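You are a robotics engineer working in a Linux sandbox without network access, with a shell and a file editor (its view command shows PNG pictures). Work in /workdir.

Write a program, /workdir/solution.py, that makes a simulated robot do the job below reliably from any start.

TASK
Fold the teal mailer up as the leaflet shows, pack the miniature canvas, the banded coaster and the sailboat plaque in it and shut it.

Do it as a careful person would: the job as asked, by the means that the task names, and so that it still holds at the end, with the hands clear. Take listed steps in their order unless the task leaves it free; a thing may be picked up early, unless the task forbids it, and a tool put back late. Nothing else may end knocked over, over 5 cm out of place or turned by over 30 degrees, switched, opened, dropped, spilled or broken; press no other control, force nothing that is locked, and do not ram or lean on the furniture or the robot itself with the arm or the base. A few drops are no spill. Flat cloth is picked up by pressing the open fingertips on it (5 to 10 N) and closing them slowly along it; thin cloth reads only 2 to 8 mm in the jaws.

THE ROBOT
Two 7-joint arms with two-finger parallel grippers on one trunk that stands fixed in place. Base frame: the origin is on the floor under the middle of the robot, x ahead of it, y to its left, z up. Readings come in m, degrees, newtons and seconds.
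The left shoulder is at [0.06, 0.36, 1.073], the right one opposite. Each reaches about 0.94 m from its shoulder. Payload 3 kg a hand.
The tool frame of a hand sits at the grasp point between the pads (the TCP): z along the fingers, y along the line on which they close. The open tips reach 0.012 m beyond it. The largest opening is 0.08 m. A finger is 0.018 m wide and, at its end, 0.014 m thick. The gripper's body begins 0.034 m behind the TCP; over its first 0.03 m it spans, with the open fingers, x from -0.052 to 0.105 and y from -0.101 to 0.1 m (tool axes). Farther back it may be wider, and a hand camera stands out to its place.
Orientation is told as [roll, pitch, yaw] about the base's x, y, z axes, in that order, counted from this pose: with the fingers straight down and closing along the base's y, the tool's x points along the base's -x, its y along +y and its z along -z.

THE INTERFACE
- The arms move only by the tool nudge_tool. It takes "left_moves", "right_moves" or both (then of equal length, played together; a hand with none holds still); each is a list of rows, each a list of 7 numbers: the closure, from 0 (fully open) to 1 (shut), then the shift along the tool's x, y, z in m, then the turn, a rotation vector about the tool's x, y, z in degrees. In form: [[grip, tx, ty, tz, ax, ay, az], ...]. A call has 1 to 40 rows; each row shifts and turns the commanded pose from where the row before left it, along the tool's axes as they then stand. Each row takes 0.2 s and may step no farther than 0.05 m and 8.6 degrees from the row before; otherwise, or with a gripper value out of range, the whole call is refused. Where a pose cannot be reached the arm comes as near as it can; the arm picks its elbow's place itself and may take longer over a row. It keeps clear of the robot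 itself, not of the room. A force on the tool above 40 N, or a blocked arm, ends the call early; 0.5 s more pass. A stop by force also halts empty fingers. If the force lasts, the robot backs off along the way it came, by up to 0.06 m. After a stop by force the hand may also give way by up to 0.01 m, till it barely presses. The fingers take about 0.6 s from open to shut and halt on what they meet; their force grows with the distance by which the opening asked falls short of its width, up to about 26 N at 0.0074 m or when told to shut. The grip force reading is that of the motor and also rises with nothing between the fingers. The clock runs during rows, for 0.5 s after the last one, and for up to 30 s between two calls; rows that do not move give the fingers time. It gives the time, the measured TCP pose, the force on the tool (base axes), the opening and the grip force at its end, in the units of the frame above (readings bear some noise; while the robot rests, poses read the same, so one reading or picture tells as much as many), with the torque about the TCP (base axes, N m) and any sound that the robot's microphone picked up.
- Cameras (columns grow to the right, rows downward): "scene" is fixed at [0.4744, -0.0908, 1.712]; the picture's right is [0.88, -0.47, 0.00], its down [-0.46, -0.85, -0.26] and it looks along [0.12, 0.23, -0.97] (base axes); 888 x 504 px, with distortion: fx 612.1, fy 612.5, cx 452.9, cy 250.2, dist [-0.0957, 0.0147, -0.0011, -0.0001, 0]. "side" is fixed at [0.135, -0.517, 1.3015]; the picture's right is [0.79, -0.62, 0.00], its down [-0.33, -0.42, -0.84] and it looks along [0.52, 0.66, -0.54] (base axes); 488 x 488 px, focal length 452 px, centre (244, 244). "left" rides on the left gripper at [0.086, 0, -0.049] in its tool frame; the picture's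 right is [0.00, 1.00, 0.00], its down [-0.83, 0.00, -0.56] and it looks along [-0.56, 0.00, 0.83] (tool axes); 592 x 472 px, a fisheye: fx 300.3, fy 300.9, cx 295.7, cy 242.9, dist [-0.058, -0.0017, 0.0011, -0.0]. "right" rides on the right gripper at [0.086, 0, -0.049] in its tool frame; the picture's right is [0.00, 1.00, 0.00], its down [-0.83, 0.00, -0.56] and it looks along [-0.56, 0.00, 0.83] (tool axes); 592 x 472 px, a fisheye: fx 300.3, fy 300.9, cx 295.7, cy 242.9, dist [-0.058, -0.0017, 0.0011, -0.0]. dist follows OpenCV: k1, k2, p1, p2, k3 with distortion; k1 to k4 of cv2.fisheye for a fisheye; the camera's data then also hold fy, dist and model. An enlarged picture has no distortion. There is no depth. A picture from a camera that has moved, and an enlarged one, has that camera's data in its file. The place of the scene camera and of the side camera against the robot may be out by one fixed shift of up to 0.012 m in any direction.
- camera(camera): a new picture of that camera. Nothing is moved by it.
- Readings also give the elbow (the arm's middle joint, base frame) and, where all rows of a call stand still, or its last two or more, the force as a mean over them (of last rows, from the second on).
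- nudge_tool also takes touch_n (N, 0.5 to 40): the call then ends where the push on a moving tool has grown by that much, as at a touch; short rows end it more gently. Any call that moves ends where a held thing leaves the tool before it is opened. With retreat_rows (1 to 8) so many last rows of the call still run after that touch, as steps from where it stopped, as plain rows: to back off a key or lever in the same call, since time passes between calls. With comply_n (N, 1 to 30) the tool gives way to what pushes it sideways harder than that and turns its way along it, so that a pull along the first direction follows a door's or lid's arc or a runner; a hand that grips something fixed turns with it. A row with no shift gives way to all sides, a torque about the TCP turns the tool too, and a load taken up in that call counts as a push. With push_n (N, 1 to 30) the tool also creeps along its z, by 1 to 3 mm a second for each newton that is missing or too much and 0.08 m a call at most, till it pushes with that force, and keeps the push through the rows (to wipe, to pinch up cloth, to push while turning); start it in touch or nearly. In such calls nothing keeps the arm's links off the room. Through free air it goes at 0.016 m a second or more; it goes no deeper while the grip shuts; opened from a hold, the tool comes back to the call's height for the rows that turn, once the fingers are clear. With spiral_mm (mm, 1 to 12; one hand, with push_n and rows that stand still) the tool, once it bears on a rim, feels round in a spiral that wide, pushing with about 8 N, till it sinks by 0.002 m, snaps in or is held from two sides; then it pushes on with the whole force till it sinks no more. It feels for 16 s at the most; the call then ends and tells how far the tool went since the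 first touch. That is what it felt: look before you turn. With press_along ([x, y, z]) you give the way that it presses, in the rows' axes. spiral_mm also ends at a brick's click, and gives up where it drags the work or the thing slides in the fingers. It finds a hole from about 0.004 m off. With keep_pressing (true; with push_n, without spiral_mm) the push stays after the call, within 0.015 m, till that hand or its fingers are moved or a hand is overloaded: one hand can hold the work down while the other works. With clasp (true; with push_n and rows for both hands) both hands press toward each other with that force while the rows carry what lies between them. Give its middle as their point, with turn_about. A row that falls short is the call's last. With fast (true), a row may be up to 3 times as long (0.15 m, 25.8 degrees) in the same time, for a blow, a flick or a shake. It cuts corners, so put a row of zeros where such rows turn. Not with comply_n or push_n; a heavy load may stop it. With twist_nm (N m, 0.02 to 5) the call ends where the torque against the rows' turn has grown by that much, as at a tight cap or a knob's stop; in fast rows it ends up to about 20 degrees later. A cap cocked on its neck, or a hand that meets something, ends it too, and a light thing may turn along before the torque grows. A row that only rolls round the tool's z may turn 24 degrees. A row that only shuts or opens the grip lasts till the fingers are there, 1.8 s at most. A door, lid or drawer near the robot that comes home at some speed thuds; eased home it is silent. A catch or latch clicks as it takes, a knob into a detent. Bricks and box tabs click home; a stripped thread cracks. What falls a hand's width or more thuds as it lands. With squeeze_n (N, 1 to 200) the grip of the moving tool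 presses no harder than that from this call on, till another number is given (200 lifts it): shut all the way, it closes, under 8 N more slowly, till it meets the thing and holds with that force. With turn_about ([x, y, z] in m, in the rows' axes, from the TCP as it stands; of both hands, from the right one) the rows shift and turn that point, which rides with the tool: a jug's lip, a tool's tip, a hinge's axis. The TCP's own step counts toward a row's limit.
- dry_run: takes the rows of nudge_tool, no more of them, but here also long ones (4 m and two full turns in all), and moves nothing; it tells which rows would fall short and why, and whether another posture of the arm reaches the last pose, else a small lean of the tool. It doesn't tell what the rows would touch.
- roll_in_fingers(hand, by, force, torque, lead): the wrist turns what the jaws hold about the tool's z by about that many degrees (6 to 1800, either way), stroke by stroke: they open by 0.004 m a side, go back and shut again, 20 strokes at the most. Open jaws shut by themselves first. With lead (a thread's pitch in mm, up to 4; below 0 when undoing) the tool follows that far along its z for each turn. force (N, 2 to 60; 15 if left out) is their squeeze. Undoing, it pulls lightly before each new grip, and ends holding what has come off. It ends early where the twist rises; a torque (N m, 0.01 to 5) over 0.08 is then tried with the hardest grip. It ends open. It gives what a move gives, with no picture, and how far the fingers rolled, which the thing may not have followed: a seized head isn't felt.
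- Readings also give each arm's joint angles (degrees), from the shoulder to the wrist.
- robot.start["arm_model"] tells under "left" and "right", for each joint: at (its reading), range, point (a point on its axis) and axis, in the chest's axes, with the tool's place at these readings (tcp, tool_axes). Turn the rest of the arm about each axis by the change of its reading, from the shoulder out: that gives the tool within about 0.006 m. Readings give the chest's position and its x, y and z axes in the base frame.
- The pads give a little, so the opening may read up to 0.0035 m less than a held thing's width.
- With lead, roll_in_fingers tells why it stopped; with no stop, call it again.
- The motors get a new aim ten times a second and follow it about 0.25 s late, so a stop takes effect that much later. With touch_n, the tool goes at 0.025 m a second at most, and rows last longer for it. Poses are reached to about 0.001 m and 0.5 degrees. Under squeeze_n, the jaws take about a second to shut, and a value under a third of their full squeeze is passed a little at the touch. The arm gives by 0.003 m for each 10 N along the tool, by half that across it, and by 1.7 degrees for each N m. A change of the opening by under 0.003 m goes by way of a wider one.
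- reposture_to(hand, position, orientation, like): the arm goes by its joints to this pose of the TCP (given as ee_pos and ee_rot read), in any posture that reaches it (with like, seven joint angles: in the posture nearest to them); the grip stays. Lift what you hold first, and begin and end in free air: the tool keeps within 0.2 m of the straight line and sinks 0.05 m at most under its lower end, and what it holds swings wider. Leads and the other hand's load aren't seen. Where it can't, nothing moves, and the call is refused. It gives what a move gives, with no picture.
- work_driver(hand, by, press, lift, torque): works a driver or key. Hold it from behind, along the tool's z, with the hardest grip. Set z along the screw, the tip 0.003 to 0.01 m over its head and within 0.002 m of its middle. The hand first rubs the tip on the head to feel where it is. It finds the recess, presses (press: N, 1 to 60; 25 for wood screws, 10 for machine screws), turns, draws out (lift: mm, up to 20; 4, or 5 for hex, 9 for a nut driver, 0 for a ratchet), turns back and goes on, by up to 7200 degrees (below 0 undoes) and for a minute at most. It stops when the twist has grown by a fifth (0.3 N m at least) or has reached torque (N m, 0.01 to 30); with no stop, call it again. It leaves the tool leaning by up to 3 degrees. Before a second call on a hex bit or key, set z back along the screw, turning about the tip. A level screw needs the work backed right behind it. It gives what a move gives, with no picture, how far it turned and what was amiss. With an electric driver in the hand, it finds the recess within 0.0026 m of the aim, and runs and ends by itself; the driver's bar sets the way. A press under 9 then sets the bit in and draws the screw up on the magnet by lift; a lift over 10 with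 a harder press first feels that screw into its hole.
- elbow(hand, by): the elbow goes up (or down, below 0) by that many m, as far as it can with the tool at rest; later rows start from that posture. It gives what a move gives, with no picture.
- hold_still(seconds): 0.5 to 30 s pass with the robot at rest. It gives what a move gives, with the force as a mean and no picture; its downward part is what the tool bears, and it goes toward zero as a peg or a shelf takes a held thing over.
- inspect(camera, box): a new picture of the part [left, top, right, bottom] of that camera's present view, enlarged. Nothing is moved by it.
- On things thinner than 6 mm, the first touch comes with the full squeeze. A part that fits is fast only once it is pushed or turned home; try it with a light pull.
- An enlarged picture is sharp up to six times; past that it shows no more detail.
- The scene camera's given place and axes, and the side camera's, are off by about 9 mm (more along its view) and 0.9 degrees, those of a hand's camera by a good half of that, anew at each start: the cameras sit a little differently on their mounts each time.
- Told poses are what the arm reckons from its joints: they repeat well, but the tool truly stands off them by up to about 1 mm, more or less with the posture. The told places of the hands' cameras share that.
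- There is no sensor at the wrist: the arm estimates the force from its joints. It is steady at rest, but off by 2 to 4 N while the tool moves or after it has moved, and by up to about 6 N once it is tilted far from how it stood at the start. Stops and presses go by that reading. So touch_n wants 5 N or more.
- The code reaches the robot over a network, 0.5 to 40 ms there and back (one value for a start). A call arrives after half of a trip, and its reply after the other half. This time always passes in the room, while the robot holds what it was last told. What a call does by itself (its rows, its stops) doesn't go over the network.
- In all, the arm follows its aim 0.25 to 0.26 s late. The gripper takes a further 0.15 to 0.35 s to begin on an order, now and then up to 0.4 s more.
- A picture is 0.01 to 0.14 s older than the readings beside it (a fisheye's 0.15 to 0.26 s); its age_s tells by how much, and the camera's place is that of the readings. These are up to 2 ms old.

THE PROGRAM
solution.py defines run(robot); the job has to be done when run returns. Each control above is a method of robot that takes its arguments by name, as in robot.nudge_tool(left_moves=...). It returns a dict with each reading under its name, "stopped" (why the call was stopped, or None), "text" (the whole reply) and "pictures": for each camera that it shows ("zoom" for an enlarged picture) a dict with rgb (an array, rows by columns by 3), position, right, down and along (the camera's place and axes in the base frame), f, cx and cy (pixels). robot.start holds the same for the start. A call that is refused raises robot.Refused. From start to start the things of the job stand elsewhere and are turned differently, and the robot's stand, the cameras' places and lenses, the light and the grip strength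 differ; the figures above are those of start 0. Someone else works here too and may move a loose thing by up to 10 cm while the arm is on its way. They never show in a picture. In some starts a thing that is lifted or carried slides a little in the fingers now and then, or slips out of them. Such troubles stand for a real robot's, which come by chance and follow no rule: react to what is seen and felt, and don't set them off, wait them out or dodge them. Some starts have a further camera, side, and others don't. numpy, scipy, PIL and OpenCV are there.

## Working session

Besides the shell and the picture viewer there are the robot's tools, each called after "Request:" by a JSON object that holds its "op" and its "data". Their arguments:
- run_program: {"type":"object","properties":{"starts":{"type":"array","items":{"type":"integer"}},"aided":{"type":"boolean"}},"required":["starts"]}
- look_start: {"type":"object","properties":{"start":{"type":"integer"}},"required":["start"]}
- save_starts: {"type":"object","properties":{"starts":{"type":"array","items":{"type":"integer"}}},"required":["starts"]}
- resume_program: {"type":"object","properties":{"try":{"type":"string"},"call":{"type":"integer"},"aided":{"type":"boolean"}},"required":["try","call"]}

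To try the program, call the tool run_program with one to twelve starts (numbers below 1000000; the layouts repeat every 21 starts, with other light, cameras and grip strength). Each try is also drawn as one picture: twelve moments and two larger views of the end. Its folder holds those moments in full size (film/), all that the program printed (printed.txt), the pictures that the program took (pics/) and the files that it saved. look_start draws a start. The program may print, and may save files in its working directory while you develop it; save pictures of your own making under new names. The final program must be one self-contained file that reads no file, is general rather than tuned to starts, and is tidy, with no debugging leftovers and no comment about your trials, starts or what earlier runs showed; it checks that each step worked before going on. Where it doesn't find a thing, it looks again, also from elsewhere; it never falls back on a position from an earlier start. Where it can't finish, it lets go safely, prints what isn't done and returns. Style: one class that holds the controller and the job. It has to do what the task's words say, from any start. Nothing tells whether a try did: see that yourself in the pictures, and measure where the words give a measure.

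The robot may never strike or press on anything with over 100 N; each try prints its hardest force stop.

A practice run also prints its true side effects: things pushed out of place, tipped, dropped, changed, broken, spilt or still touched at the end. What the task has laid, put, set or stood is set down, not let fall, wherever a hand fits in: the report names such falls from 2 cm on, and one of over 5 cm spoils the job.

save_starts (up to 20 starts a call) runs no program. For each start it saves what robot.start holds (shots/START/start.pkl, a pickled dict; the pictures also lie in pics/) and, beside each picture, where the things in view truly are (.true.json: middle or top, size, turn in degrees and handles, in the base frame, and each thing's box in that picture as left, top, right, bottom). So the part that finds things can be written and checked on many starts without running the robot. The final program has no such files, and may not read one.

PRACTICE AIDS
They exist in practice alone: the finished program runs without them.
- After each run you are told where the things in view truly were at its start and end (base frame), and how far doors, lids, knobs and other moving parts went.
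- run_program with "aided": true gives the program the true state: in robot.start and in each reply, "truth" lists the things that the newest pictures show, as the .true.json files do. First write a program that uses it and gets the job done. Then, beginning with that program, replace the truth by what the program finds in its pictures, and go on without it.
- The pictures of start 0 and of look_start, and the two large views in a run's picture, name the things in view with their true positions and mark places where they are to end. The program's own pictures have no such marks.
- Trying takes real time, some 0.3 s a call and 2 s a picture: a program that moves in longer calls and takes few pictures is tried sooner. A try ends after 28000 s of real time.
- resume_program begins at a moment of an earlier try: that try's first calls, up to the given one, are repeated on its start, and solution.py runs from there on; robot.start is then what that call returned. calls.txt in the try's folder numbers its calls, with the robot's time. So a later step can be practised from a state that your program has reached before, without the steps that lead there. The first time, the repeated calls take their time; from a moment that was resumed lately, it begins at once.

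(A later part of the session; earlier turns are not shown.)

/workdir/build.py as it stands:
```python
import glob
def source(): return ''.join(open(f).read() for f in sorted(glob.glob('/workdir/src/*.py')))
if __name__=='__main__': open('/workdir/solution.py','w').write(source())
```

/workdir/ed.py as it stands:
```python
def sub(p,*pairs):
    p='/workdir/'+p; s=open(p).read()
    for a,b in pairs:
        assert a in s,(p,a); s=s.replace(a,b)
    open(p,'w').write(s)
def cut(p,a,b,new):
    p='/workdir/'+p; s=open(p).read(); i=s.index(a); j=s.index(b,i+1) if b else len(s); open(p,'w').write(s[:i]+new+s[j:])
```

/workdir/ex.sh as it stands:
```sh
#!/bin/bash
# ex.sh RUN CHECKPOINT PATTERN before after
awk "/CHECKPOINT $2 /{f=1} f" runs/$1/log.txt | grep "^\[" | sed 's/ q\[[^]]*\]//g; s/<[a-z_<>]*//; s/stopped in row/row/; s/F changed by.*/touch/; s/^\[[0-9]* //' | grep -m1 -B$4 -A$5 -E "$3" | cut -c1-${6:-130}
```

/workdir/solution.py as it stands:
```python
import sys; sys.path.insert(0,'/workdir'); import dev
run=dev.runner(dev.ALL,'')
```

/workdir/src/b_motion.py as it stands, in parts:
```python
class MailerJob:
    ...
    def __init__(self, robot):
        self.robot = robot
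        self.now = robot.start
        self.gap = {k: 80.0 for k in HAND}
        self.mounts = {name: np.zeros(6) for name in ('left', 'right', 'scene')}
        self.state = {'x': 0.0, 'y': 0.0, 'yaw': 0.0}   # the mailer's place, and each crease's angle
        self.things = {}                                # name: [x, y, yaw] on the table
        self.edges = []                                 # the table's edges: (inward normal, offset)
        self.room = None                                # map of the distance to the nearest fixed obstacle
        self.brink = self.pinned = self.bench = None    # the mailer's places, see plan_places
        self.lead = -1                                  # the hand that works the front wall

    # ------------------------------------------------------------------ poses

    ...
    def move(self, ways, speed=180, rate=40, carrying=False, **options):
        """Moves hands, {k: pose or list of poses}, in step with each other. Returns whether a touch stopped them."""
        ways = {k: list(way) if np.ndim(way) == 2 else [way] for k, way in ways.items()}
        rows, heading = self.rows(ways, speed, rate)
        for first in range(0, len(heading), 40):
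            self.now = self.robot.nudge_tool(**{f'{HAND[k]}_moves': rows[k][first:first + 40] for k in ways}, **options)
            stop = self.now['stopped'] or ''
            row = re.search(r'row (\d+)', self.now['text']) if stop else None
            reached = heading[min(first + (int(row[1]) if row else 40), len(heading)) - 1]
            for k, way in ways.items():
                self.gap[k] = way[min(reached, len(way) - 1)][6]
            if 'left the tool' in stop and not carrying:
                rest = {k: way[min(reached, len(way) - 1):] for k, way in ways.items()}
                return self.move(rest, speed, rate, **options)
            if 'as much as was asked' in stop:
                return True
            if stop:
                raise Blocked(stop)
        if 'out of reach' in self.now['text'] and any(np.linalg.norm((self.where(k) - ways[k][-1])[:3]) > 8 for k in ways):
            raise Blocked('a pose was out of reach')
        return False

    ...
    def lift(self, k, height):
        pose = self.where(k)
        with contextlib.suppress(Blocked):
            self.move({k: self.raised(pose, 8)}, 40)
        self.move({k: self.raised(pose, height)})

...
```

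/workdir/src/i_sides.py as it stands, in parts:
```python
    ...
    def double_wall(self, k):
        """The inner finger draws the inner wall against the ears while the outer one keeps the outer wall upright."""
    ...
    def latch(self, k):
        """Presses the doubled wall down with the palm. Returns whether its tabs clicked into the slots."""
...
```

```bash
cd /workdir; cat src/i_sides.py
```

```text
    # ------------------------------------------------------------------ side walls

    def rolled(self, pose, k, angle):
        """The pose carried along as side k of the mailer is tipped up."""
        return self.turned(pose, (0, -93 * k, 0), (angle * k, 0, 0))

    def flap_grip(self, k, outer, inner, gap=0, out=0):
        """Hand k's fingers about the end of the inner wall; outer and inner are the two walls' slopes."""
        y, z = vec(93.3, 1.5) + 58 * unit(outer) + 6.8 * unit((outer + inner) / 2) + (48 + out) * unit(inner)
        return self.pose((0, y * k, z), 0, (0, (90 - inner) * k), gap, (0, 0, 0))

    def raise_side(self, k):
        """The other hand tips the mailer, so that hand k can pinch side k's flap and carry it upright.

        Returns whether the flap was held all the way.
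        """
        start = max(self.state.get(('outer', k), 0), 0)
        tip = np.clip(24 - start, 0, 16)
        hold = self.wall_grip(-k)
        y, z = vec(-93, 0) + 186.3 * unit(0.7 * tip) + 122 * unit(start + 0.7 * tip)

        def hook(out, up=0):
            return self.pose((0, (y + out) * k, max(z - 30, 30) + up), 0, (0, 40 * k), 70, (0, 35 * k, TIP))

        self.move({k: hook(25, 60), -k: self.rolled(hold, k, tip)}, 120)
        self.move({k: [hook(25), hook(-12)]}, 80)
        at = self.rolled(self.flap_grip(k, start, start + max(tip, self.state['rim', k] + 3), 70), k, tip)
        if not self.pinch(k, [at]):
            self.move({k: [at] * 4 + [hook(25, 60)], -k: hold}, 80)
            return False
        steps = [step for step in ((15, 38, 9), (30, 55, 0), (50, 72, 0), (70, 85, 0), (88, 92, 0)) if step[0] > start + 8]
        self.move({k: [self.rolled(self.flap_grip(k, outer, inner), k, tip) for outer, inner, tip in steps],
                   -k: [self.rolled(hold, k, tip) for _, _, tip in steps]}, 60)
        self.wait(3)
        held = self.holds_card(k)
        self.move({k: [self.flap_grip(k, 70, 75), self.flap_grip(k, 55, 58)]}, 60)
        self.move({k: self.flap_grip(k, 55, 58, 40)})
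        self.move({k: self.flap_grip(k, 50, 55, 50, 45)}, 60)
        return held

    def rolled_over(self, k):
        return self.state['rim', k] + self.state['inner', k] > 70

    def roll_over(self, k):
        """One finger pushes the inner wall over the ears, the other one then holds the outer wall up."""
        def leading(y, z):
            return self.pose((0, y * k, z), 0, (-6, 30 * k), 40, (0, -34 * k, TIP))

        def trailing(y, z, lean=42, gap=50):
            return self.pose((0, y * k, z), 0, (-6, lean * k), gap, (0, k * gap / 2, TIP))

        if self.rolled_over(k):
            self.move({k: [trailing(170, 90), trailing(170, 31)]})
            self.move({k: [trailing(130, 31), trailing(112, 44), trailing(95, 49, 30, 40)]}, 50)
        else:
            y, z = vec(93, 0) + 124 * unit(self.state['outer', k] - 16)
            self.move({k: [leading(y + 25, z + 50), leading(y + 5, z)]})
            self.move({k: [leading(y - 25, z), leading(165, 68), leading(130, 84), leading(95, 92), leading(68, 86),
                           leading(46, 76)]}, 60)
        self.move({k: self.outer_pad(k, 42, 9, 40)}, 30)

    def outer_pad(self, k, height, lean, gap):
        return self.pose((0, 95 * k, height), 0, (-5, lean * k), gap, (0, k * gap / 2, TIP))

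    def hold_back_wall(self, k):
        """A fingertip on the top edge of side k's back ear draws the back wall upright and holds it."""
        def ear_top(angle, up=0):
            corner, _, _, _ = self.ear_axes('back', k, 0)
            cos, sin = unit(self.state['back ear', k])
            x, z = 47.3 * unit(angle) + 41 * sin * unit(angle + 90)
            return self.pose(corner + (x, 41 * cos * k, z + up), 0, (-27, 22 * k))

        start = self.state['back']
        self.move({k: [ear_top(start, 50), ear_top(start, 8)]}, 100)
        if not self.move({k: ear_top(start, -8)}, 8, touch_n=5):
            raise RuntimeError('the finger missed the ear')
        touch = self.where(k) - ear_top(start)
        angles = [start] * 3 + list(np.linspace(start, 90, 6)[1:]) + [90] * 4
        self.move({k: [touch + ear_top(angle) for angle in angles]}, 25,
                  push_n=13, press_along=self.downward(k), keep_pressing=True)
        if self.where(k)[2] > (touch + ear_top(90))[2] + 3:
            self.stay(k, 2, push_n=19, press_along=self.downward(k), keep_pressing=True)

    def double_wall(self, k):
        """The inner finger draws the inner wall against the ears while the outer one keeps the outer wall upright."""
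        self.move({k: self.outer_pad(k, 44, 4, 28)}, 25)
        for _ in range(8):
            self.stay(k, 1, self.reading(k, 'opening') * 1000 - 8)
            gap = self.reading(k, 'opening') * 1000
            self.move({k: self.opened(self.outer_pad(k, 44, 0, gap), self.gap[k])}, 25)
            if gap < 15:
                return
        raise RuntimeError('an inner wall did not go down')

    def clamp_wall(self, k):
        """Goes down astride the doubled wall and squeezes it flat."""
        for _ in range(4):
            with contextlib.suppress(Blocked):
                self.stay(k, 1, 20)
                self.move({k: self.pose((0, 90 * k, 24), 0, (-3, 0), 20)}, 12, touch_n=12)
                self.stay(k, 1.2, 0)
                if self.where(k)[2] < TABLE + TIP + 30 and self.reading(k, 'opening') < 0.012:
                    return

    def latch(self, k):
        """Presses the doubled wall down with the palm. Returns whether its tabs clicked into the slots."""
        self.stay(k, 1.2, squeeze_n=7)
        for force in (22, 26, 30):
            self.stay(k, 3, push_n=force)
            if clicked := 'click' in self.now['text']:
                break
        self.move({k: [self.opened(self.raised(self.where(k), 3), 24)] * 2}, squeeze_n=200)
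        self.lift(k, 70 if clicked else 24)
        return clicked

    def stand_side(self, k):
        for _ in range(4):
            if self.state['outer', k] > 37 or self.rolled_over(k):
                return
            self.take_wall(-k)
            held = self.raise_side(k)
            self.look([k], {('outer', k): (50, 25, 5), ('rim', k): (10, 45)}, 4)
            if not held or self.state['outer', k] <= 37:
                self.let_go_wall(-k)
                self.look([1, -1], {('outer', k): (self.state['outer', k],), 'front': (85,)})
        raise RuntimeError('a side wall did not stay up')

    def fold_side(self, k):
        first = self.state.get(('outer', -k), 0) < 80
        self.state = {('outer', k): 0, ('rim', k): 4, ('inner', k): 3, **self.state}
        self.stand_side(k)
        if not self.holds_card(-k):
            self.take_wall(-k)
        self.roll_over(k)
        self.state.update({('outer', k): 88, ('rim', k): 45, ('inner', k): 75, ('front ear', k): 90, ('back ear', k): 90})
        if first:
            self.let_go_wall(-k)
            self.look([-k], {'back': (self.state['back'], 80), ('rim', k): (45, 70), ('inner', k): (75,)}, 4)
            self.hold_back_wall(-k)
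        self.double_wall(k)
        for tries in itertools.count():
            self.clamp_wall(k)
            if self.holds_card(-k):
                self.let_go_wall(-k)
            else:
                self.lift(-k, 60)
            if self.latch(k):
                break
            if tries == 2:
                raise RuntimeError('a side wall did not latch')
            self.look([-k], {'front': (85,)})
            self.take_wall(-k)
        self.state.update({'front': 87, 'back': 83, ('outer', k): 90, ('rim', k): 83, ('inner', k): 97})
        self.look([1, -1], {('outer', k): (90, 60), ('rim', k): (83, 55), ('inner', k): (97, 60)})
        if self.state['outer', k] < 80:
            raise RuntimeError('a side wall did not stay latched')
```

```bash
cd /workdir; python3 - <<'E'
from ed import sub
sub('src/b_motion.py',
("""        self.lead = -1                                  # the hand that works the front wall
""","""        self.lead = -1                                  # the hand that works the front wall
        self.clicked = False                            # whether tabs were heard going into their slots
"""),
("""            stop = self.now['stopped'] or ''
""","""            self.clicked |= 'click' in self.now['text']
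            stop = self.now['stopped'] or ''
"""))
sub('src/i_sides.py',
("""        \"\"\"Presses the doubled wall down with the palm. Returns whether its tabs clicked into the slots.\"\"\"""",
"""        \"\"\"Presses the doubled wall down with the palm till its tabs have clicked into the slots.\"\"\""""),
("""            if clicked := 'click' in self.now['text']:
""","""            if self.clicked:
"""),
("""        self.lift(k, 70 if clicked else 24)
        return clicked
""","""        self.lift(k, 70 if self.clicked else 24)
"""),
("""        self.double_wall(k)
        for tries""","""        self.clicked = False
        self.double_wall(k)
        for tries"""),
("""            if self.latch(k):
                break
""","""            self.latch(k)
            if self.clicked:
                break
"""))
E
cat src/k_lid.py src/z_run.py
```

```text
    # ------------------------------------------------------------------ the lid

    def tilt(self):
        """How far the lid leans over the tray."""
        return self.state['back'] + self.state['lid'] - 90

    def on_lid(self, tilt, up, ahead, y=0, back=None):
        """The point that lies up along the lid, at this tilt, and ahead of its inner face."""
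        x, z = vec(56.6, 1.5) + 58 * unit(back or self.state['back']) + up * unit(90 + tilt) + ahead * unit(180 + tilt)
        return vec(x, y, z)

    def both(self, way, speed=180):
        self.move({k: way(k) for k in HAND}, speed)

    def bend_wings(self):
        """Both hands pinch the wings and start their creases."""
        def grip(k, angle, gap=0, out=0):
            pose = self.pose(self.on_lid(tilt, 74, 0, 114 * k), -90 * k, (0, 35 * k), gap, (0, 0, out))
            pose = self.turned(pose, self.on_lid(tilt, 74, 0, 82 * k), (0, 0, angle * k))
            return self.turned(pose, self.on_lid(tilt, 74, 0), (0, -tilt, 0))

        tilt = self.tilt()
        self.both(lambda k: [grip(k, 0, 50, 70), grip(k, 0, 50)])
        self.both(lambda k: grip(k, 0))
        self.both(lambda k: [grip(k, angle) for angle in (15, 30, 42, 52)], 60)
        self.both(lambda k: [grip(k, 38), grip(k, 24)], 60)
        self.both(lambda k: [grip(k, 24, 30), grip(k, 24, 30, 45)], 60)

    def astride_lid(self, k, tilt, y, ahead, gap):
        """Hand k comes from the side, with its front pad this far ahead of the lid."""
        return self.pose(self.on_lid(tilt, 70, ahead - gap / 2, y * k), -90 * k, (0, 68 * k), gap)

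    def let_go_wing(self, k, tilt):
        self.stay(k, 1.2, 76)
        self.move({k: [self.astride_lid(k, tilt, y, 62, 76) for y in (56, 130)]}, 60)

    def clamp_wings(self, tilt):
        """The front fingers sweep the wings in; both hands then clamp them flat on the lid, which sets them square."""
        self.both(lambda k: [self.astride_lid(k, tilt, 150, 9, 58)] * 2)
        for step in ((130, 10, 58), (118, 25, 58), (102, 35, 58), (86, 37, 58), (71, 35, 58), (70, 27, 38), (60, 27, 31), (50, 28, 31)):
            self.both(lambda k: self.astride_lid(k, tilt, *step), 50)
        self.both(lambda k: [self.opened(self.astride_lid(k, tilt, 50, 4.5, 6), 0)] * 8, 50)
        if not all(0.004 < self.reading(k, 'opening') < 0.011 for k in HAND):
            raise RuntimeError('a wing was not clamped on the lid')

    def astride_tuck(self, tilt, tuck, back=None):
        """The left hand's fingertips on the outside of lid and tuck flap, either side of their crease."""
        lean, down, along = 20 - 0.6 * tilt, -unit(90 + tilt), unit(90 + tilt + tuck)
        corner = self.on_lid(tilt, 109.4, 0, 0, back)[::2] - 1.5 * (down + along) / abs(np.linalg.det([down, along]))
        on_tuck, on_lid = np.linalg.solve(np.c_[along, -down], 40 * unit(180 - lean))
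        x, z = corner + (on_tuck * along + on_lid * down) / 2
        return self.pose((x, 0, z), -90, (lean, 0), 40)

    def fold_tuck(self, tilt):
        """The left hand sweeps the tuck flap over, no farther than need be: its spring holds the lid shut."""
        def sweep(angle, radius, edge):
            up, ahead = radius * unit(angle) + 1.5 * unit(angle - 90)
            return self.pose(self.on_lid(tilt, 109.4 + up, ahead), -90, (15, 0), 40, (0, -20 - edge, TIP))

        self.move({1: [self.pose((40, 190, 210), -90, (0, 45), 40), self.pose((85, 110, 255), -90, (10, 15), 40),
                       self.raised(sweep(-15, 46, 14), 35), sweep(-12, 44, 14)]})
        self.move({1: [sweep(*step) for step in ((10, 44, 14), (35, 45, 14), (55, 45, 14), (75, 46, 14), (90, 35, 0), (100, 38, 0))]}, 60)
        self.move({1: self.astride_tuck(tilt, 106)}, 30)

    def lower_lid(self):
        """Carries lid and tuck flap down into the tray and presses the lid home."""
        def pressing(tilt, lean):
            return self.pose(self.on_lid(tilt, 74, -1.5, 0, 88), -90, (lean, 0), 60, (0, 30, TIP))

        for steps in (((10, 106), (20, 106), (30, 106), (42, 106)), ((52, 108),), ((58, 110), (64, 111), (71, 107))):
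            self.measure(['right', 'scene'], {'lid': (self.state['lid'],), 'tuck': (106, 50)})
            if self.state['tuck'] < 70 and self.tilt() < 20:
                raise RuntimeError('the tuck flap did not fold')
            reached = min(self.tilt() + 3, 40)
            self.move({1: [self.astride_tuck(tilt, tuck, 88) for tilt, tuck in steps if tilt > reached]}, 50)
            self.state.update(back=89, lid=steps[-1][0])
        self.move({1: [pressing(73, -8), pressing(80, 3), pressing(85, 8)]}, 30)
        self.move({1: pressing(95, 8)}, 10, touch_n=15)
        self.wait(3)
        self.lift(1, 70)

    def shut(self):
        place = self.best_place(lambda p: self.crowding(TRAY, p, 0) + self.overhang(TRAY, p, 0, 8), vec(490, 70))
        if np.linalg.norm((self.place() - place) * (1, 1, 8)) > 65:
            self.shift_tray(place)
        self.look([1, -1], height=220)
        if all(self.state.get(('wing', k), 0) < 15 for k in HAND):
            self.bend_wings()
            self.look([1, -1], {('wing', k): (23,) for k in HAND}, height=220)
        tilt = self.tilt()
        self.clamp_wings(tilt)
        self.let_go_wing(1, tilt)
        self.state.update({('wing', 1): 93, ('wing', -1): 172})
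        self.look([1], {'lid': (self.state['lid'] + 4,)}, height=220)
        tilt = self.tilt()
        self.fold_tuck(tilt)
        self.let_go_wing(-1, tilt)
        self.move({-1: self.pose((0, -240, 170), 90, (0, -35), 76)})
        self.state.update({('wing', -1): 98, 'tuck': 106})
        self.lower_lid()
        self.state.update({'back': 90, 'tuck': 88, ('wing', 1): 95, ('wing', -1): 95})
        self.look([1, -1], {'lid': (90, 75, 55, 30)}, 15)
        if self.tilt() < 80:
            raise RuntimeError('the lid did not stay shut')

    # ------------------------------------------------------------------ the job

    def withdraw(self):
        """Sets down whatever is still held, lets go and takes both hands up."""
        for k in HAND:
            with contextlib.suppress(Blocked, self.robot.Refused):
                here = self.where(k)
                if self.gap[k] == 0 and self.reading(k, 'opening') > 0.04:
                    self.move({k: self.raised(here, TABLE + TIP - here[2])}, 15, touch_n=6)
                self.stay(k, 1, min(self.reading(k, 'opening') * 1000 + 20, 80), squeeze_n=200)
            with contextlib.suppress(Blocked, self.robot.Refused):
                self.lift(k, max(TABLE + 180 - self.where(k)[2], 10))
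        with contextlib.suppress(Blocked, self.robot.Refused):
            self.rest(1, -1)

    def attempt(self, step, creases):
        """Does a step. After a failure it lets go, measures the creases worked on and takes the step up again."""
        for tries_left in (2, 1, 0):
            try:
                return step()
            except (RuntimeError, self.robot.Refused) as error:
                if not tries_left:
                    raise
                print(f'Trying again: {error}.')
            self.withdraw()
            if creases:
                self.look([1, -1], {name: (self.state.get(name, 0), 5, 30, 55, 85) for name in creases}, 15, 220)

    def steps(self):
        """name: (what does it, the creases that it works on)."""
        def side(k):
            return lambda: self.fold_side(k), [(name, k) for name in ('outer', 'rim', 'inner')] + ['front', 'back']

        return {
            'slide the blank to the edge': (self.lay_out, []),
            'raise the front wall': (self.raise_front, ['front']),
            'raise the back wall': (self.raise_back, ['back', 'front', 'lid']),
            'set the front crease': (self.crease_front, ['front']),
            'fold the ears': (self.fold_ears, [(ear, k) for ear in ('front ear', 'back ear') for k in HAND]),
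            'fold the right side': side(-1),
            'fold the left side': side(1),
            'pack the things': (self.pack_all, ['lid']),
            'shut the lid': (self.shut, ['lid', 'tuck', ('wing', 1), ('wing', -1)]),
        }

    def do(self):
        steps = self.steps()
        for number, (step, creases) in enumerate(steps.values()):
            try:
                self.attempt(step, creases)
            except (RuntimeError, self.robot.Refused) as error:
                print(f"Stopped: {error}. Not done: {', '.join(list(steps)[number:])}.")
                break
        else:
            print('The mailer is folded, packed and shut.')
        self.withdraw()


def run(robot):
    MailerJob(robot).do()
```

```bash
cd /workdir; ./ex.sh 118_start88 pack_all EXC 25 0 | cut -c1-220 | head -70
```

```text
#417]   both |L [ 71 118 129] F[ 5 -1 0] op58.1 |R [ 71 -119 128] F[ 0 -3 1] op58.1
#418]   both |L [ 63 102 129] F[ 6 -1 0] op58.1 |R [ 63 -101 129] F[ 1 -1 -1] op58.1
#419]   both |L [ 60 86 129] F[ 4 -1 0] op58.1 |R [ 59 -87 129] F[ 1 -1 -1] op58.1
#420]   both |L [ 61 71 129] F[4 0 1] op58.1 |R [ 62 -70 129] F[ 1 -1 -1] op58.1
#421]   both |L [ 60 70 129] F[ 5 -1 0] op38.1 |R [ 60 -70 129] F[ 2 -2 -1] op38.3
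#422]   both |L [ 56 60 129] F[5 1 1] op31.3 |R [ 56 -60 129] F[ 0 -2 -1] op31.3
#423]   both |L [ 56 50 130] F[ 5 -1 1] op31.3 |R [ 56 -50 130] F[ 1 -1 0] op30.8
#424]   both |L [ 67 50 129] F[ 5 -2 1] op7.8 |R [ 66 -50 129] F[ 1 0 -1] op5.7
#425]   stay |L [ 67 50 129] F[4 0 0] op75.6
#426]   let_go_wing |L [ 44 129 129] F[ 5 -3 0] op75.6
#427]   look |L [-31 180 219] F[ 3 -1 0] op79.7
#430] FIT shut True Ro=87(-3) Rt=87(+4) Ri=99(+3) x=494(-4) y=81 yaw=-2 F=94(+3) B=80(-5) lid=10(+5) eRF=87(-3)
#431]   fold_tuck |L [112 1 202] F[ 1 -1 -1] op39.7
#432]   fold_tuck |L [ 50 0 161] F[4 0 4] op39.4
#433]   fold_tuck |L [ 49 0 152] F[ 1 -1 4] op39.7
#434]   stay |R [ 64 -56 128] F[-1 0 -1] op75.6
#435]   let_go_wing |R [ 42 -130 129] F[ 1 1 -2] op75.6
#436]   shut |R [ 1 -240 170] F[2 0 0] op75.6
#439] FIT lower_lid True Li=97(+5) Rt=88(+4) x=497 y=80 yaw=-3 B=82(-2) lid=9(+2) eRB=87(-3) wR=98(-5) tuck=107(-2)
#440]   lower_lid |L [-13 1 117] F[3 1 4] op40.2
#443] FIT lower_lid True Li=97(+5) Rt=87(+4) x=496(-2) y=79(-2) yaw=-2 lid=42(+2) wR=98(-5) tuck=106(-2)
#444]   lower_lid |L [-20 0 103] F[1 2 4] op40.2
#447] FIT lower_lid True Li=97(+5) Rt=88(+4) x=497(-2) y=78(-2) yaw=-2 F=94(+4) lid=51 wR=98(-5) tuck=112(+4)
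#448]   lower_lid |L [-25 -1 86] F[ 8 5 24] op42.1
#449]   lower_lid |L [-34 -1 85] F[2 0 1] op60.2 row 4 (left hand): F passed its limit at 40 N (th
#449] EXC Traceback (most recent call last):
```

```bash
cd /workdir; cat ex.sh; cat stub.sh; grep -n "CHECKPOINT" runs/118_start88/printed.txt runs/118_start89/printed.txt; ls runs/118_start88/pics | tail -32 | grep png | tr '\n' ' '; ./ex.sh 118_start89 pack_all EXC 25 0 | cut -c1-200 | head -40
```

```text
#!/bin/bash
# ex.sh RUN CHECKPOINT PATTERN before after
awk "/CHECKPOINT $2 /{f=1} f" runs/$1/log.txt | grep "^\[" | sed 's/ q\[[^]]*\]//g; s/<[a-z_<>]*//; s/stopped in row/row/; s/F changed by.*/touch/; s/^\[[0-9]* //' | grep -m1 -B$4 -A$5 -E "$3" | cut -c1-${6:-130}
#!/bin/bash
# stub.sh "steps" [ck patterns]
cat > /workdir/solution.py <<F
import sys; sys.path.insert(0,'/workdir'); import dev
run=dev.runner($1,'$2')
F
535_right.png 536_scene.png 539_left.png 540_right.png 541_scene.png 556_left.png 557_scene.png 565_right.png 566_scene.png 569_right.png 570_scene.png 573_right.png 574_scene.png 583_left.png 584_right.png 585_scene.png #369]   pinch |L [-58 55 36] F[-2 0 2] op2.9
#370]   take_wall |L [-56 55 37] F[-1 0 1] op2.9
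#371]   slide_by_wall |L [-57 54 37] F[ 0 -1 1] op2.9
#372]   let_go_wall |L [-62 127 113] F[-1 -1 0] op39.8
#373]   look |L [-30 180 190] F[-1 -1 0] op79.9
#376] FIT shift_tray True Li=97(+6) Rt=89(+8) x=561 y=-11 yaw=0 F=89
#377]   look |L [-30 180 220] F[-1 0 0] op79.9 |R [ -31 -183 219] F[-2 0 0] op79.4
#381] FIT shut True Lo=87(-3) Li=97(+6) Rt=89(+9) x=561 y=-11 yaw=0
#382]   both |L [ 62 106 123] F[0 0 1] op49.9 |R [ 61 -106 123] F[-2 1 0] op49.4
#383]   both |L [ 62 107 123] F[-1 1 1] op2.8 |R [ 62 -107 123] F[-2 2 1] op2.8
#384]   both |L [ 43 98 123] F[ 0 -1 4] op2.8 |R [ 43 -97 124] F[-1 2 1] op2.8
#385]   both |L [ 52 105 123] F[-2 -2 5] op2.8 |R [ 51 -105 122] F[-4 3 3] op2.8
#386]   both |L [ 41 129 159] F[ 0 -1 0] op29.8 |R [ 42 -129 160] F[-4 1 1] op29.8
#387]   look |L [-30 179 220] F[ 0 -1 1] op79.7 |R [ -30 -180 220] F[-3 0 0] op80.0
#391] FIT shut True Lo=87(-3) Li=97(+6) Rt=90(+9) x=563 y=-12 yaw=1 eRF=87(-3) wL=23 wR=26(+2)
#392]   both |L [ 82 150 129] F[2 0 2] op57.7 |R [ 82 -150 128] F[-2 1 2] op58.0
#393]   both |L [ 82 130 129] F[0 1 1] op57.7 |R [ 80 -130 129] F[-2 0 0] op58.0
#394]   both |L [ 65 118 129] F[1 3 0] op57.7 |R [ 66 -119 129] F[-2 -1 -1] op58.0
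#395]   both |L [ 56 102 129] F[2 2 2] op57.8 |R [ 57 -101 130] F[-3 0 3] op58.0
#396]   both |L [ 54 86 129] F[0 2 2] op57.7 |R [ 54 -86 130] F[-1 -1 1] op58.0
#397]   both |L [ 56 71 130] F[1 4 2] op57.8 |R [ 56 -72 129] F[-2 -2 0] op58.0
#398]   both |L [ 54 70 129] F[1 3 2] op38.2 |R [ 55 -69 129] F[-2 0 0] op38.2
#399]   both |L [ 50 60 129] F[1 2 2] op31.4 |R [ 50 -60 130] F[-2 -1 1] op28.1
#400]   both |L [ 50 50 129] F[-2 2 2] op29.8 |R [ 50 -50 128] F[-1 1 1] op43.1
#401]   both |L [ 61 50 129] F[0 0 2] op5.8 |R [ 61 -49 130] F[-3 1 1] op40.6
#401] EXC Traceback (most recent call last):
```

```bash
cd /workdir; grep -n "CHECKPOINT" runs/118_start88/log.txt runs/118_start89/log.txt | grep -E "shut|pack"; python3 mont.py runs/118_start88/pics/573_right.png runs/118_start88/pics/574_scene.png runs/118_start88/pics/583_left.png runs/118_start88/pics/585_scene.png; ls runs/118_start89/pics | grep png | tail -30 | tr '\n' ' '; cat mont.py
```

```text
runs/118_start88/log.txt:294:[585 #387] CHECKPOINT pack_all 387 {'x': 531, 'y': 154, 'yaw': 0, 'F': 89, 'B': 85, 'Lo': 90, 'Lt': 88, 'Li': 92, 'Rt': 83, 'Ri': 96, 'lid': 3, 'wL': 0, 'wR': -1, 'tuck': 0}
runs/118_start89/log.txt:279:[542 #365] CHECKPOINT pack_all 365 {'x': 691, 'y': 19, 'yaw': 3, 'F': 89, 'B': 85, 'Lt': 89, 'Li': 91, 'Ro': 90, 'Rt': 81, 'Ri': 98, 'lid': 5, 'wL': 0, 'wR': -1, 'tuck': 0}
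346_right.png 353_left.png 354_right.png 355_scene.png 357_right.png 366_right.png 368_right.png 369_scene.png 372_right.png 375_right.png 382_left.png 383_right.png 384_scene.png 393_right.png 395_right.png 396_scene.png 406_left.png 407_scene.png 410_left.png 411_right.png 412_scene.png 420_left.png 421_right.png 422_scene.png 444_left.png 445_right.png 446_scene.png 460_left.png 461_right.png 462_scene.png import sys,cv2,numpy as np
ims=[cv2.imread(f) for f in sys.argv[1:]]; h=400
ims=[cv2.resize(i,(int(i.shape[1]*h/i.shape[0]),h)) for i in ims]
rows=[np.hstack(ims[i:i+3]) for i in range(0,len(ims),3)]; w=max(r.shape[1] for r in rows)
cv2.imwrite('/workdir/v/a.png',np.vstack([np.pad(r,((0,0),(0,w-r.shape[1]),(0,0))) for r in rows]))
```

View /workdir/v/a.png

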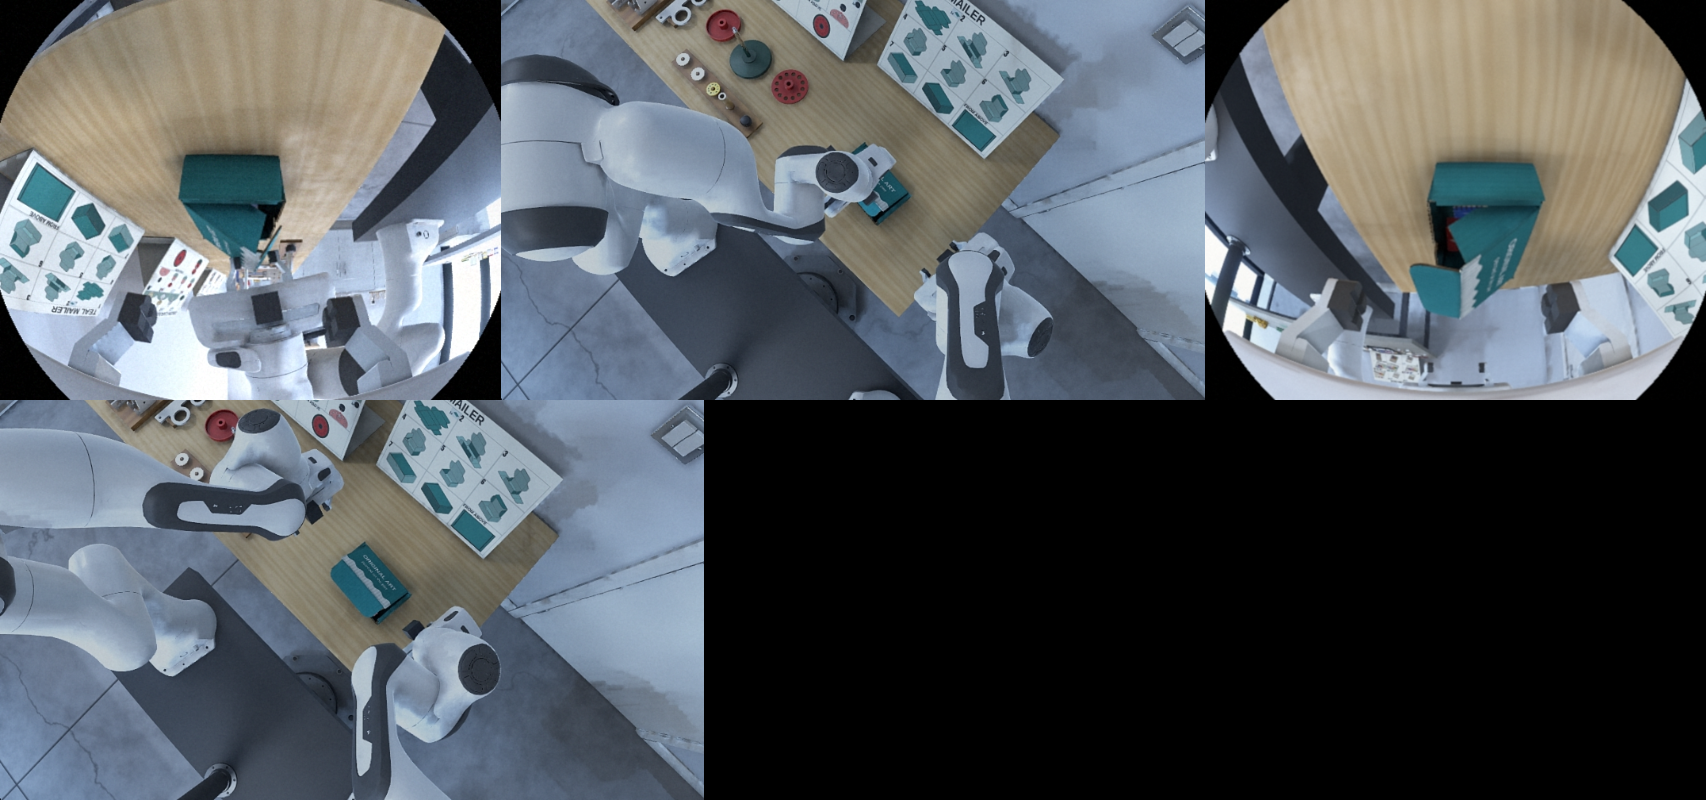

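```bash
cd /workdir; grep -n "trace\|show" dev.py | head -20; ./stub.sh "dev.ALL[8:]" "118_start88 118_start89"; echo "dev.Dev.trace='right'; dev.Dev.show='x y yaw F B lid tuck wL wR'" >> solution.py; cat solution.py
```

```text
2:import pickle,time,traceback,sys
39:            if s.trace:
41:                for c in s.trace.split(): s.robot.camera(camera=c)
42:                tr=s.truth(); s.log('     TRUE',*[f"{NAME.get(n,n)}={v:.0f}" for n,v in tr.items() if NAME.get(n,n) in s.show.split()],*[f"{n[-6:]}{(spin(-tr['yaw'])@(vec(*s.robot.th[n]['centre'])*1000-vec(tr['x'],tr['y'],740))).round().astype(int)}" for n in s.robot.fresh if n[-6:] in('plaque','canvas','oaster') and 'x' in tr])
43:    trace=''; show='x y yaw B lid tuck wL wR'
78:                except Exception: s.log('EXC',traceback.format_exc()); raise
87:            s.log(traceback.format_exc()); print('FAILED',st,round(s.now['t']),repr(e)[:200])
import sys; sys.path.insert(0,'/workdir'); import dev
run=dev.runner(dev.ALL[8:],'118_start88 118_start89')
dev.Dev.trace='right'; dev.Dev.show='x y yaw F B lid tuck wL wR'
```

Request:
{"op": "resume_program", "data": {"try": "runs/118_start88", "call": 387, "aided": true}}

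```text
start 88: the program ran to its end; ended at 689 s after 129 calls; force stops 0; side effects: none; picture: runs/119_start88/film.png
truly, at the start (base frame, m): teal mailer middle [0.405, 0.165, 0.741], turned -60.0 degrees; miniature canvas middle [0.628, 0.031, 0.748], turned 78.0 degrees; teal mailer inside top [0.408, 0.167, 0.743], turned -60.0 degrees; banded coaster middle [0.694, -0.065, 0.748], turned -171.0 degrees; sailboat plaque middle [0.433, -0.156, 0.749], turned 130.0 degrees; teal mailer back wall middle [0.479, 0.207, 0.741], turned to -0.0 degrees (shut 90.0, open 0.0); teal mailer lid middle [0.552, 0.249, 0.741], turned to -0.0 degrees (shut 90.0, open 0.0); teal mailer left back ear middle [0.421, 0.306, 0.741], turned to 0.0 degrees (shut 90.0, open 0.0); teal mailer left lid wing middle [0.501, 0.339, 0.741], turned to 0.0 degrees (shut 90.0, open 0.0); teal mailer right lid wing middle [0.604, 0.16, 0.741], turned to 0.0 degrees (shut 90.0, open 0.0); teal mailer right back ear middle [0.535, 0.107, 0.741], turned to 0.0 degrees (shut 90.0, open 0.0); teal mailer tuck flap middle [0.622, 0.289, 0.741], turned to -0.0 degrees (shut 90.0, open 0.0); teal mailer left outer wall middle [0.344, 0.271, 0.741], turned to -0.0 degrees (shut 90.0, open 0.0); teal mailer right inner wall middle [0.498, 0.003, 0.741], turned to 0.0 degrees (shut 90.0, open 0.0); teal mailer left wall top middle [0.328, 0.299, 0.741], turned to 0.0 degrees (shut 90.0, open 0.0); teal mailer right outer wall middle [0.466, 0.058, 0.741], turned to -0.0 degrees (shut 90.0, open 0.0)
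truly, at the end (base frame, m): teal mailer middle [0.498, 0.076, 0.741], turned -91.0 degrees; miniature canvas middle [0.5, 0.116, 0.751], turned 0.0 degrees; teal mailer inside top [0.502, 0.076, 0.743], turned -91.0 degrees; banded coaster middle [0.519, 0.035, 0.751], turned -168.0 degrees; sailboat plaque middle [0.467, 0.044, 0.752], turned 88.0 degrees; holed disc middle [0.535, 0.459, 0.75], turned -90.0 degrees; brush carousel leaflet middle [0.799, 0.612, 0.873], turned -90.0 degrees; cast iron foot middle [0.515, 0.612, 0.819], turned -90.0 degrees; spacer tube middle [0.37, 0.538, 0.787], turned -90.0 degrees; top knob middle [0.37, 0.464, 0.76], turned -90.0 degrees; teal mailer left wall top middle [0.5, 0.166, 0.8], turned to 87.4 degrees (shut 90.0, open 0.0); ball ring middle [0.37, 0.612, 0.76], turned -90.0 degrees; peg board middle [0.37, 0.612, 0.753], turned -90.0 degrees; teal mailer left back ear middle [0.531, 0.165, 0.769], turned to 89.5 degrees (shut 90.0, open 0.0); teal mailer left outer wall middle [0.5, 0.17, 0.771], turned to 89.5 degrees (shut 90.0, open 0.0); teal mailer left inner wall middle [0.5, 0.162, 0.771], turned to 91.9 degrees (shut 90.0, open 0.0)
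truly, parts that move: teal mailer back wall turns from 90 (shut) to 0 (open) degrees: -0 at the start, -0 to 91.5 on the way, 89.6 at the end; teal mailer lid turns from 90 (shut) to 0 (open) degrees: -0 at the start, -0 to 92.8 on the way, 92.8 at the end; teal mailer left back ear turns from 90 (shut) to 0 (open) degrees: 0 at the start, -0.2 to 133.7 on the way, 89.5 at the end; teal mailer left lid wing turns from 90 (shut) to 0 (open) degrees: 0 at the start, 0 to 172 on the way, 94.1 at the end; teal mailer right lid wing turns from 90 (shut) to 0 (open) degrees: 0 at the start, -5.7 to 172 on the way, 103.2 at the end; teal mailer right back ear turns from 90 (shut) to 0 (open) degrees: 0 at the start, 0 to 131.6 on the way, 89.5 at the end; teal mailer tuck flap turns from 90 (shut) to 0 (open) degrees: -0 at the start, -0 to 108.4 on the way, 86.6 at the end; teal mailer left outer wall turns from 90 (shut) to 0 (open) degrees: -0 at the start, -1.3 to 90.4 on the way, 89.5 at the end
resumed 118_start88/ck_pack_all.pkl 0.2
OK 689
```

Request:
{"op": "resume_program", "data": {"try": "runs/118_start89", "call": 365, "aided": true}}

```text
start 89: the program ran to its end; ended at 583 s after 53 calls; force stops 0; side effects: none; picture: runs/120_start89/film.png
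truly, at the start (base frame, m): teal mailer middle [0.668, 0.042, 0.741], turned -152.0 degrees; miniature canvas middle [0.689, -0.296, 0.748], turned 143.0 degrees; teal mailer inside top [0.67, 0.038, 0.743], turned -152.0 degrees; banded coaster middle [0.58, -0.223, 0.748], turned -61.0 degrees; sailboat plaque middle [0.435, -0.096, 0.749], turned 19.0 degrees; teal mailer front wall middle [0.628, 0.117, 0.741], turned to 0.0 degrees (shut 90.0, open 0.0); teal mailer left front ear middle [0.729, 0.17, 0.741], turned to -0.0 degrees (shut 90.0, open 0.0); teal mailer left outer wall middle [0.776, 0.1, 0.741], turned to -0.0 degrees (shut 90.0, open 0.0); teal mailer left wall top middle [0.804, 0.115, 0.741], turned to 0.0 degrees (shut 90.0, open 0.0); teal mailer right front ear middle [0.527, 0.061, 0.741], turned to -0.0 degrees (shut 90.0, open 0.0); teal mailer left inner wall middle [0.832, 0.131, 0.741], turned to 0.0 degrees (shut 90.0, open 0.0); teal mailer back wall middle [0.709, -0.034, 0.741], turned to -0.0 degrees (shut 90.0, open 0.0); teal mailer left back ear middle [0.809, 0.022, 0.741], turned to 0.0 degrees (shut 90.0, open 0.0); teal mailer right outer wall middle [0.56, -0.016, 0.741], turned to -0.0 degrees (shut 90.0, open 0.0); teal mailer right wall top middle [0.532, -0.032, 0.741], turned to 0.0 degrees (shut 90.0, open 0.0); teal mailer right inner wall middle [0.504, -0.047, 0.741], turned to 0.0 degrees (shut 90.0, open 0.0)
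truly, at the end (base frame, m): teal mailer middle [0.561, -0.01, 0.741], turned -90.0 degrees; miniature canvas middle [0.563, 0.026, 0.751], turned -179.0 degrees; teal mailer inside top [0.565, -0.01, 0.743], turned -90.0 degrees; banded coaster middle [0.584, -0.047, 0.751], turned -64.0 degrees; sailboat plaque middle [0.537, -0.041, 0.752], turned -90.0 degrees; teal mailer left lid wing middle [0.612, 0.092, 0.855], turned to 22.6 degrees (shut 90.0, open 0.0); teal mailer right lid wing middle [0.613, -0.111, 0.855], turned to 23.7 degrees (shut 90.0, open 0.0); teal mailer left wall top middle [0.56, 0.08, 0.8], turned to 88.5 degrees (shut 90.0, open 0.0); teal mailer tuck flap middle [0.619, -0.01, 0.934], turned to 0.1 degrees (shut 90.0, open 0.0); teal mailer right wall top middle [0.561, -0.1, 0.8], turned to 80.8 degrees (shut 90.0, open 0.0); teal mailer lid middle [0.621, -0.01, 0.854], turned to 6.1 degrees (shut 90.0, open 0.0); teal mailer left back ear middle [0.594, 0.08, 0.771], turned to 89.4 degrees (shut 90.0, open 0.0); teal mailer left outer wall middle [0.56, 0.084, 0.771], turned to 89.5 degrees (shut 90.0, open 0.0); teal mailer left inner wall middle [0.56, 0.077, 0.771], turned to 90.7 degrees (shut 90.0, open 0.0); teal mailer left front ear middle [0.528, 0.08, 0.77], turned to 89.5 degrees (shut 90.0, open 0.0); teal mailer right outer wall middle [0.561, -0.103, 0.771], turned to 89.6 degrees (shut 90.0, open 0.0)
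truly, parts that move: teal mailer front wall turns from 90 (shut) to 0 (open) degrees: 0 at the start, -35.4 to 142.5 on the way, 88.8 at the end; teal mailer left front ear turns from 90 (shut) to 0 (open) degrees: -0 at the start, -12.8 to 134.3 on the way, 89.5 at the end; teal mailer left outer wall turns from 90 (shut) to 0 (open) degrees: -0 at the start, -0.5 to 90.4 on the way, 89.5 at the end; teal mailer left wall top turns from 90 (shut) to 0 (open) degrees: 0 at the start, -1.1 to 94.9 on the way, 88.5 at the end; teal mailer right front ear turns from 90 (shut) to 0 (open) degrees: -0 at the start, -12.8 to 134.6 on the way, 89.5 at the end; teal mailer left inner wall turns from 90 (shut) to 0 (open) degrees: 0 at the start, -1.1 to 109.7 on the way, 90.7 at the end; teal mailer back wall turns from 90 (shut) to 0 (open) degrees: -0 at the start, -0 to 91.3 on the way, 85.2 at the end; teal mailer left back ear turns from 90 (shut) to 0 (open) degrees: 0 at the start, 0 to 132.5 on the way, 89.4 at the end
resumed 118_start89/ck_pack_all.pkl 0.3
Trying again: a pose was out of reach.
FAILED shut 583 Blocked('a pose was out of reach')
```

```bash
cd /workdir; grep -E "TRUE|lower_lid|fold_tuck" runs/119_start88/log.txt | sed 's/ q\[[^]]*\]//g; s/<[a-z_<>]*//' | tail -24 | cut -c1-170; echo; grep "^\[" runs/120_start89/log.txt | sed 's/ q\[[^]]*\]//g; s/<[a-z_<>]*//' | grep -v TRUE | tail -14 | cut -c1-200; grep -E "#39[0-9]\]|#40[01]\]" runs/118_start89/log.txt | cut -c1-250 | tail -8
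```

```text
[660 #475]      TRUE x=498 y=73 yaw=-2 F=91 B=90 lid=41 wL=94 wR=103 tuck=108 plaque[-30 -31  12] canvas[ 2 38 11] oaster[ 22 -38  11]
[660 #478] FIT lower_lid True Li=97(+5) Rt=90(+7) Ri=100(+4) x=498 y=76(+3) yaw=-2 lid=41 wR=98(-5) tuck=106(-2)
[662 #479]   lower_lid |L [-20 0 103] F[1 0 4] op40.5
[662 #480]      TRUE x=499 y=74 yaw=-2 F=91 B=90 lid=52 wL=94 wR=103 tuck=108 plaque[-30 -32  12] canvas[ 2 39 11] oaster[ 22 -38  11]
[663 #483] FIT lower_lid True Li=97(+5) Rt=91(+8) Ri=99(+3) x=498 y=77(+3) yaw=-2 lid=51 wR=98(-5) tuck=51(-58)
[665 #484]   lower_lid |L [-28 0 77] F[2 1 4] op40.8
[665 #485]      TRUE x=503 y=75 yaw=-2 F=91 B=90 lid=71 wL=94 wR=103 tuck=103 plaque[-30 -32  12] canvas[ 1 39 11] oaster[ 21 -39  11]
[666 #486]   lower_lid |L [-45 0 72] F[0 0 3] op59.4
[666 #487]      TRUE x=497 y=76 yaw=-1 F=90 lid=85 wL=94 wR=103 tuck=94 plaque[-30 -34  12] canvas[ 1 39 11] oaster[ 22 -41  11]
[669 #488]   lower_lid |L [-43 0 64] F[ 0 -1 4] op59.4 stopped in row 7 (left hand): F changed by as much as was as
[669 #489]      TRUE x=498 y=76 yaw=-1 F=90 lid=93 wL=94 wR=103 tuck=87 plaque[-30 -34  12] canvas[ 1 40 11] oaster[ 22 -41  11]
[673 #491]   lift |L [-44 0 70] F[ 1 -1 -1] op59.7
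[673 #492]      TRUE x=498 y=76 yaw=-1 F=90 lid=93 wL=94 wR=103 tuck=87 plaque[-30 -33  12] canvas[ 1 40 11] oaster[ 22 -41  11]
[674 #493]   lift |L [-44 1 134] F[ 1 -1 -2] op59.7
[674 #494]      TRUE x=498 y=76 yaw=-1 F=90 lid=93 wL=94 wR=103 tuck=87 plaque[-30 -33  12] canvas[ 1 40 11] oaster[ 22 -41  11]
[676 #496]      TRUE x=498 y=76 yaw=-1 wL=94 wR=103 plaque[-30 -33  12] canvas[ 1 40 11] oaster[ 22 -41  11]
[679 #502]      TRUE x=498 y=76 yaw=-1 wL=94 wR=103 plaque[-30 -33  12] canvas[ 1 40 11] oaster[ 22 -41  11]
[680 #504]      TRUE x=498 y=76 yaw=-1 wL=94 wR=103 plaque[-30 -33  12] canvas[ 1 40 11] oaster[ 22 -41  11]
[681 #506]      TRUE x=498 y=76 yaw=-1 wL=94 wR=103 plaque[-30 -33  12] canvas[ 1 40 11] oaster[ 22 -41  11]
[682 #508]      TRUE x=498 y=76 yaw=-1 wL=94 wR=103 plaque[-30 -33  12] canvas[ 1 40 11] oaster[ 22 -41  11]
[683 #510]      TRUE x=498 y=76 yaw=-1 wL=94 wR=103 plaque[-30 -33  12] canvas[ 1 40 11] oaster[ 22 -41  11]
[684 #512]      TRUE x=498 y=76 yaw=-1 wL=94 wR=103 plaque[-30 -33  12] canvas[ 1 40 11] oaster[ 22 -41  11]
[686 #514]      TRUE x=498 y=76 yaw=-1 F=90 B=90 lid=93 wR=103 tuck=87 plaque[-30 -33  12] canvas[ 1 40 11] oaster[ 22 -41  11]
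[689 #516]      TRUE x=498 y=76 yaw=-1 wL=94 plaque[-30 -33  12] canvas[ 1 40 11] oaster[ 22 -41  11]

[568 #395]   both |L [ 42 97 124] F[0 2 2] op2.8 |R [ 43 -99 123] F[2 1 4] op2.8
[570 #397]   both |L [ 51 106 124] F[-2 3 7] op2.8 |R [ 52 -104 123] F[-1 -1 4] op2.8
[572 #399]   both |L [ 43 128 157] F[-1 -1 1] op29.8 |R [ 41 -127 158] F[-2 0 0] op29.8
[574 #401]   look |L [ 34 133 163] F[-1 -1 1] op79.7 |R [ 27 -138 171] F[-4 0 1] op80.0 left hand out of reach: row 1 (row 1: joint 6, 7 at its end (1 is at the shoulder); short by 0.011 m and 4.0 deg
[574 #402] EXC Traceback (most recent call last):
[575 #403]   stay |L [ 34 133 163] F[-1 -1 1] op79.7
[576 #405]   lift |L [ 34 133 170] F[-1 -1 1] op79.7
[577 #407]   lift |L [ 33 133 172] F[-1 -1 1] op79.7
[579 #409]   stay |R [ 27 -138 171] F[-4 -1 1] op80.0
[580 #411]   lift |R [ 27 -138 179] F[-2 1 -1] op80.0
[580 #413]   lift |R [ 28 -138 181] F[-2 0 -1] op80.0
[582 #415]   rest |L [ 32 132 172] F[ 0 -1 1] op79.7 left hand out of reach: row 1 (row 1: joint 6, 7 at its end (1 is at the shoulder); short by 0.043 m and 1.0 degrees)
[583 #417]   look |L [ 30 134 173] F[-1 -2 0] op79.7 |R [ 13 -149 191] F[-1 3 -1] op80.0 left hand out of reach: row 1 (row 1: joint 6, 7 at its end (1 is at the shoulder); short by 0.019 m and 7.0 de
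[583 #418] Traceback (most recent call last):
[583 #395]   both<clamp_wings |L [ 56 102 129] F[2 2 2] op57.8 q[ -11 34 24 116 79 55 -144] |R [ 57 -101 130] F[-3 0 3] op58.0 q[ -2 33 11 114 79 63 -144]
[584 #396]   both<clamp_wings |L [ 54 86 129] F[0 2 2] op57.7 q[ -10 34 25 116 79 53 -143] |R [ 54 -86 130] F[-1 -1 1] op58.0 q[ 0 33 10 114 80 63 -144]
[585 #397]   both<clamp_wings |L [ 56 71 130] F[1 4 2] op57.8 q[ -9 35 25 115 80 52 -143] |R [ 56 -72 129] F[-2 -2 0] op58.0 q[ 1 34 11 114 81 62 -143]
[586 #398]   both<clamp_wings |L [ 54 70 129] F[1 3 2] op38.2 q[ -9 35 26 115 80 52 -144] |R [ 55 -69 129] F[-2 0 0] op38.2 q[ 2 34 11 114 81 62 -143]
[587 #399]   both<clamp_wings |L [ 50 60 129] F[1 2 2] op31.4 q[ -8 35 26 115 82 52 -144] |R [ 50 -60 130] F[-2 -1 1] op28.1 q[ 2 33 12 114 82 61 -144]
[589 #400]   both<clamp_wings |L [ 50 50 129] F[-2 2 2] op29.8 q[ -7 36 26 115 82 50 -143] |R [ 50 -50 128] F[-1 1 1] op43.1 q[ 3 33 12 114 84 59 -144]
[591 #401]   both<clamp_wings |L [ 61 50 129] F[0 0 2] op5.8 q[ -7 37 26 113 82 50 -143] |R [ 61 -49 130] F[-3 1 1] op40.6 q[ 3 35 12 112 83 60 -143]
[591 #401] EXC Traceback (most recent call last):
```

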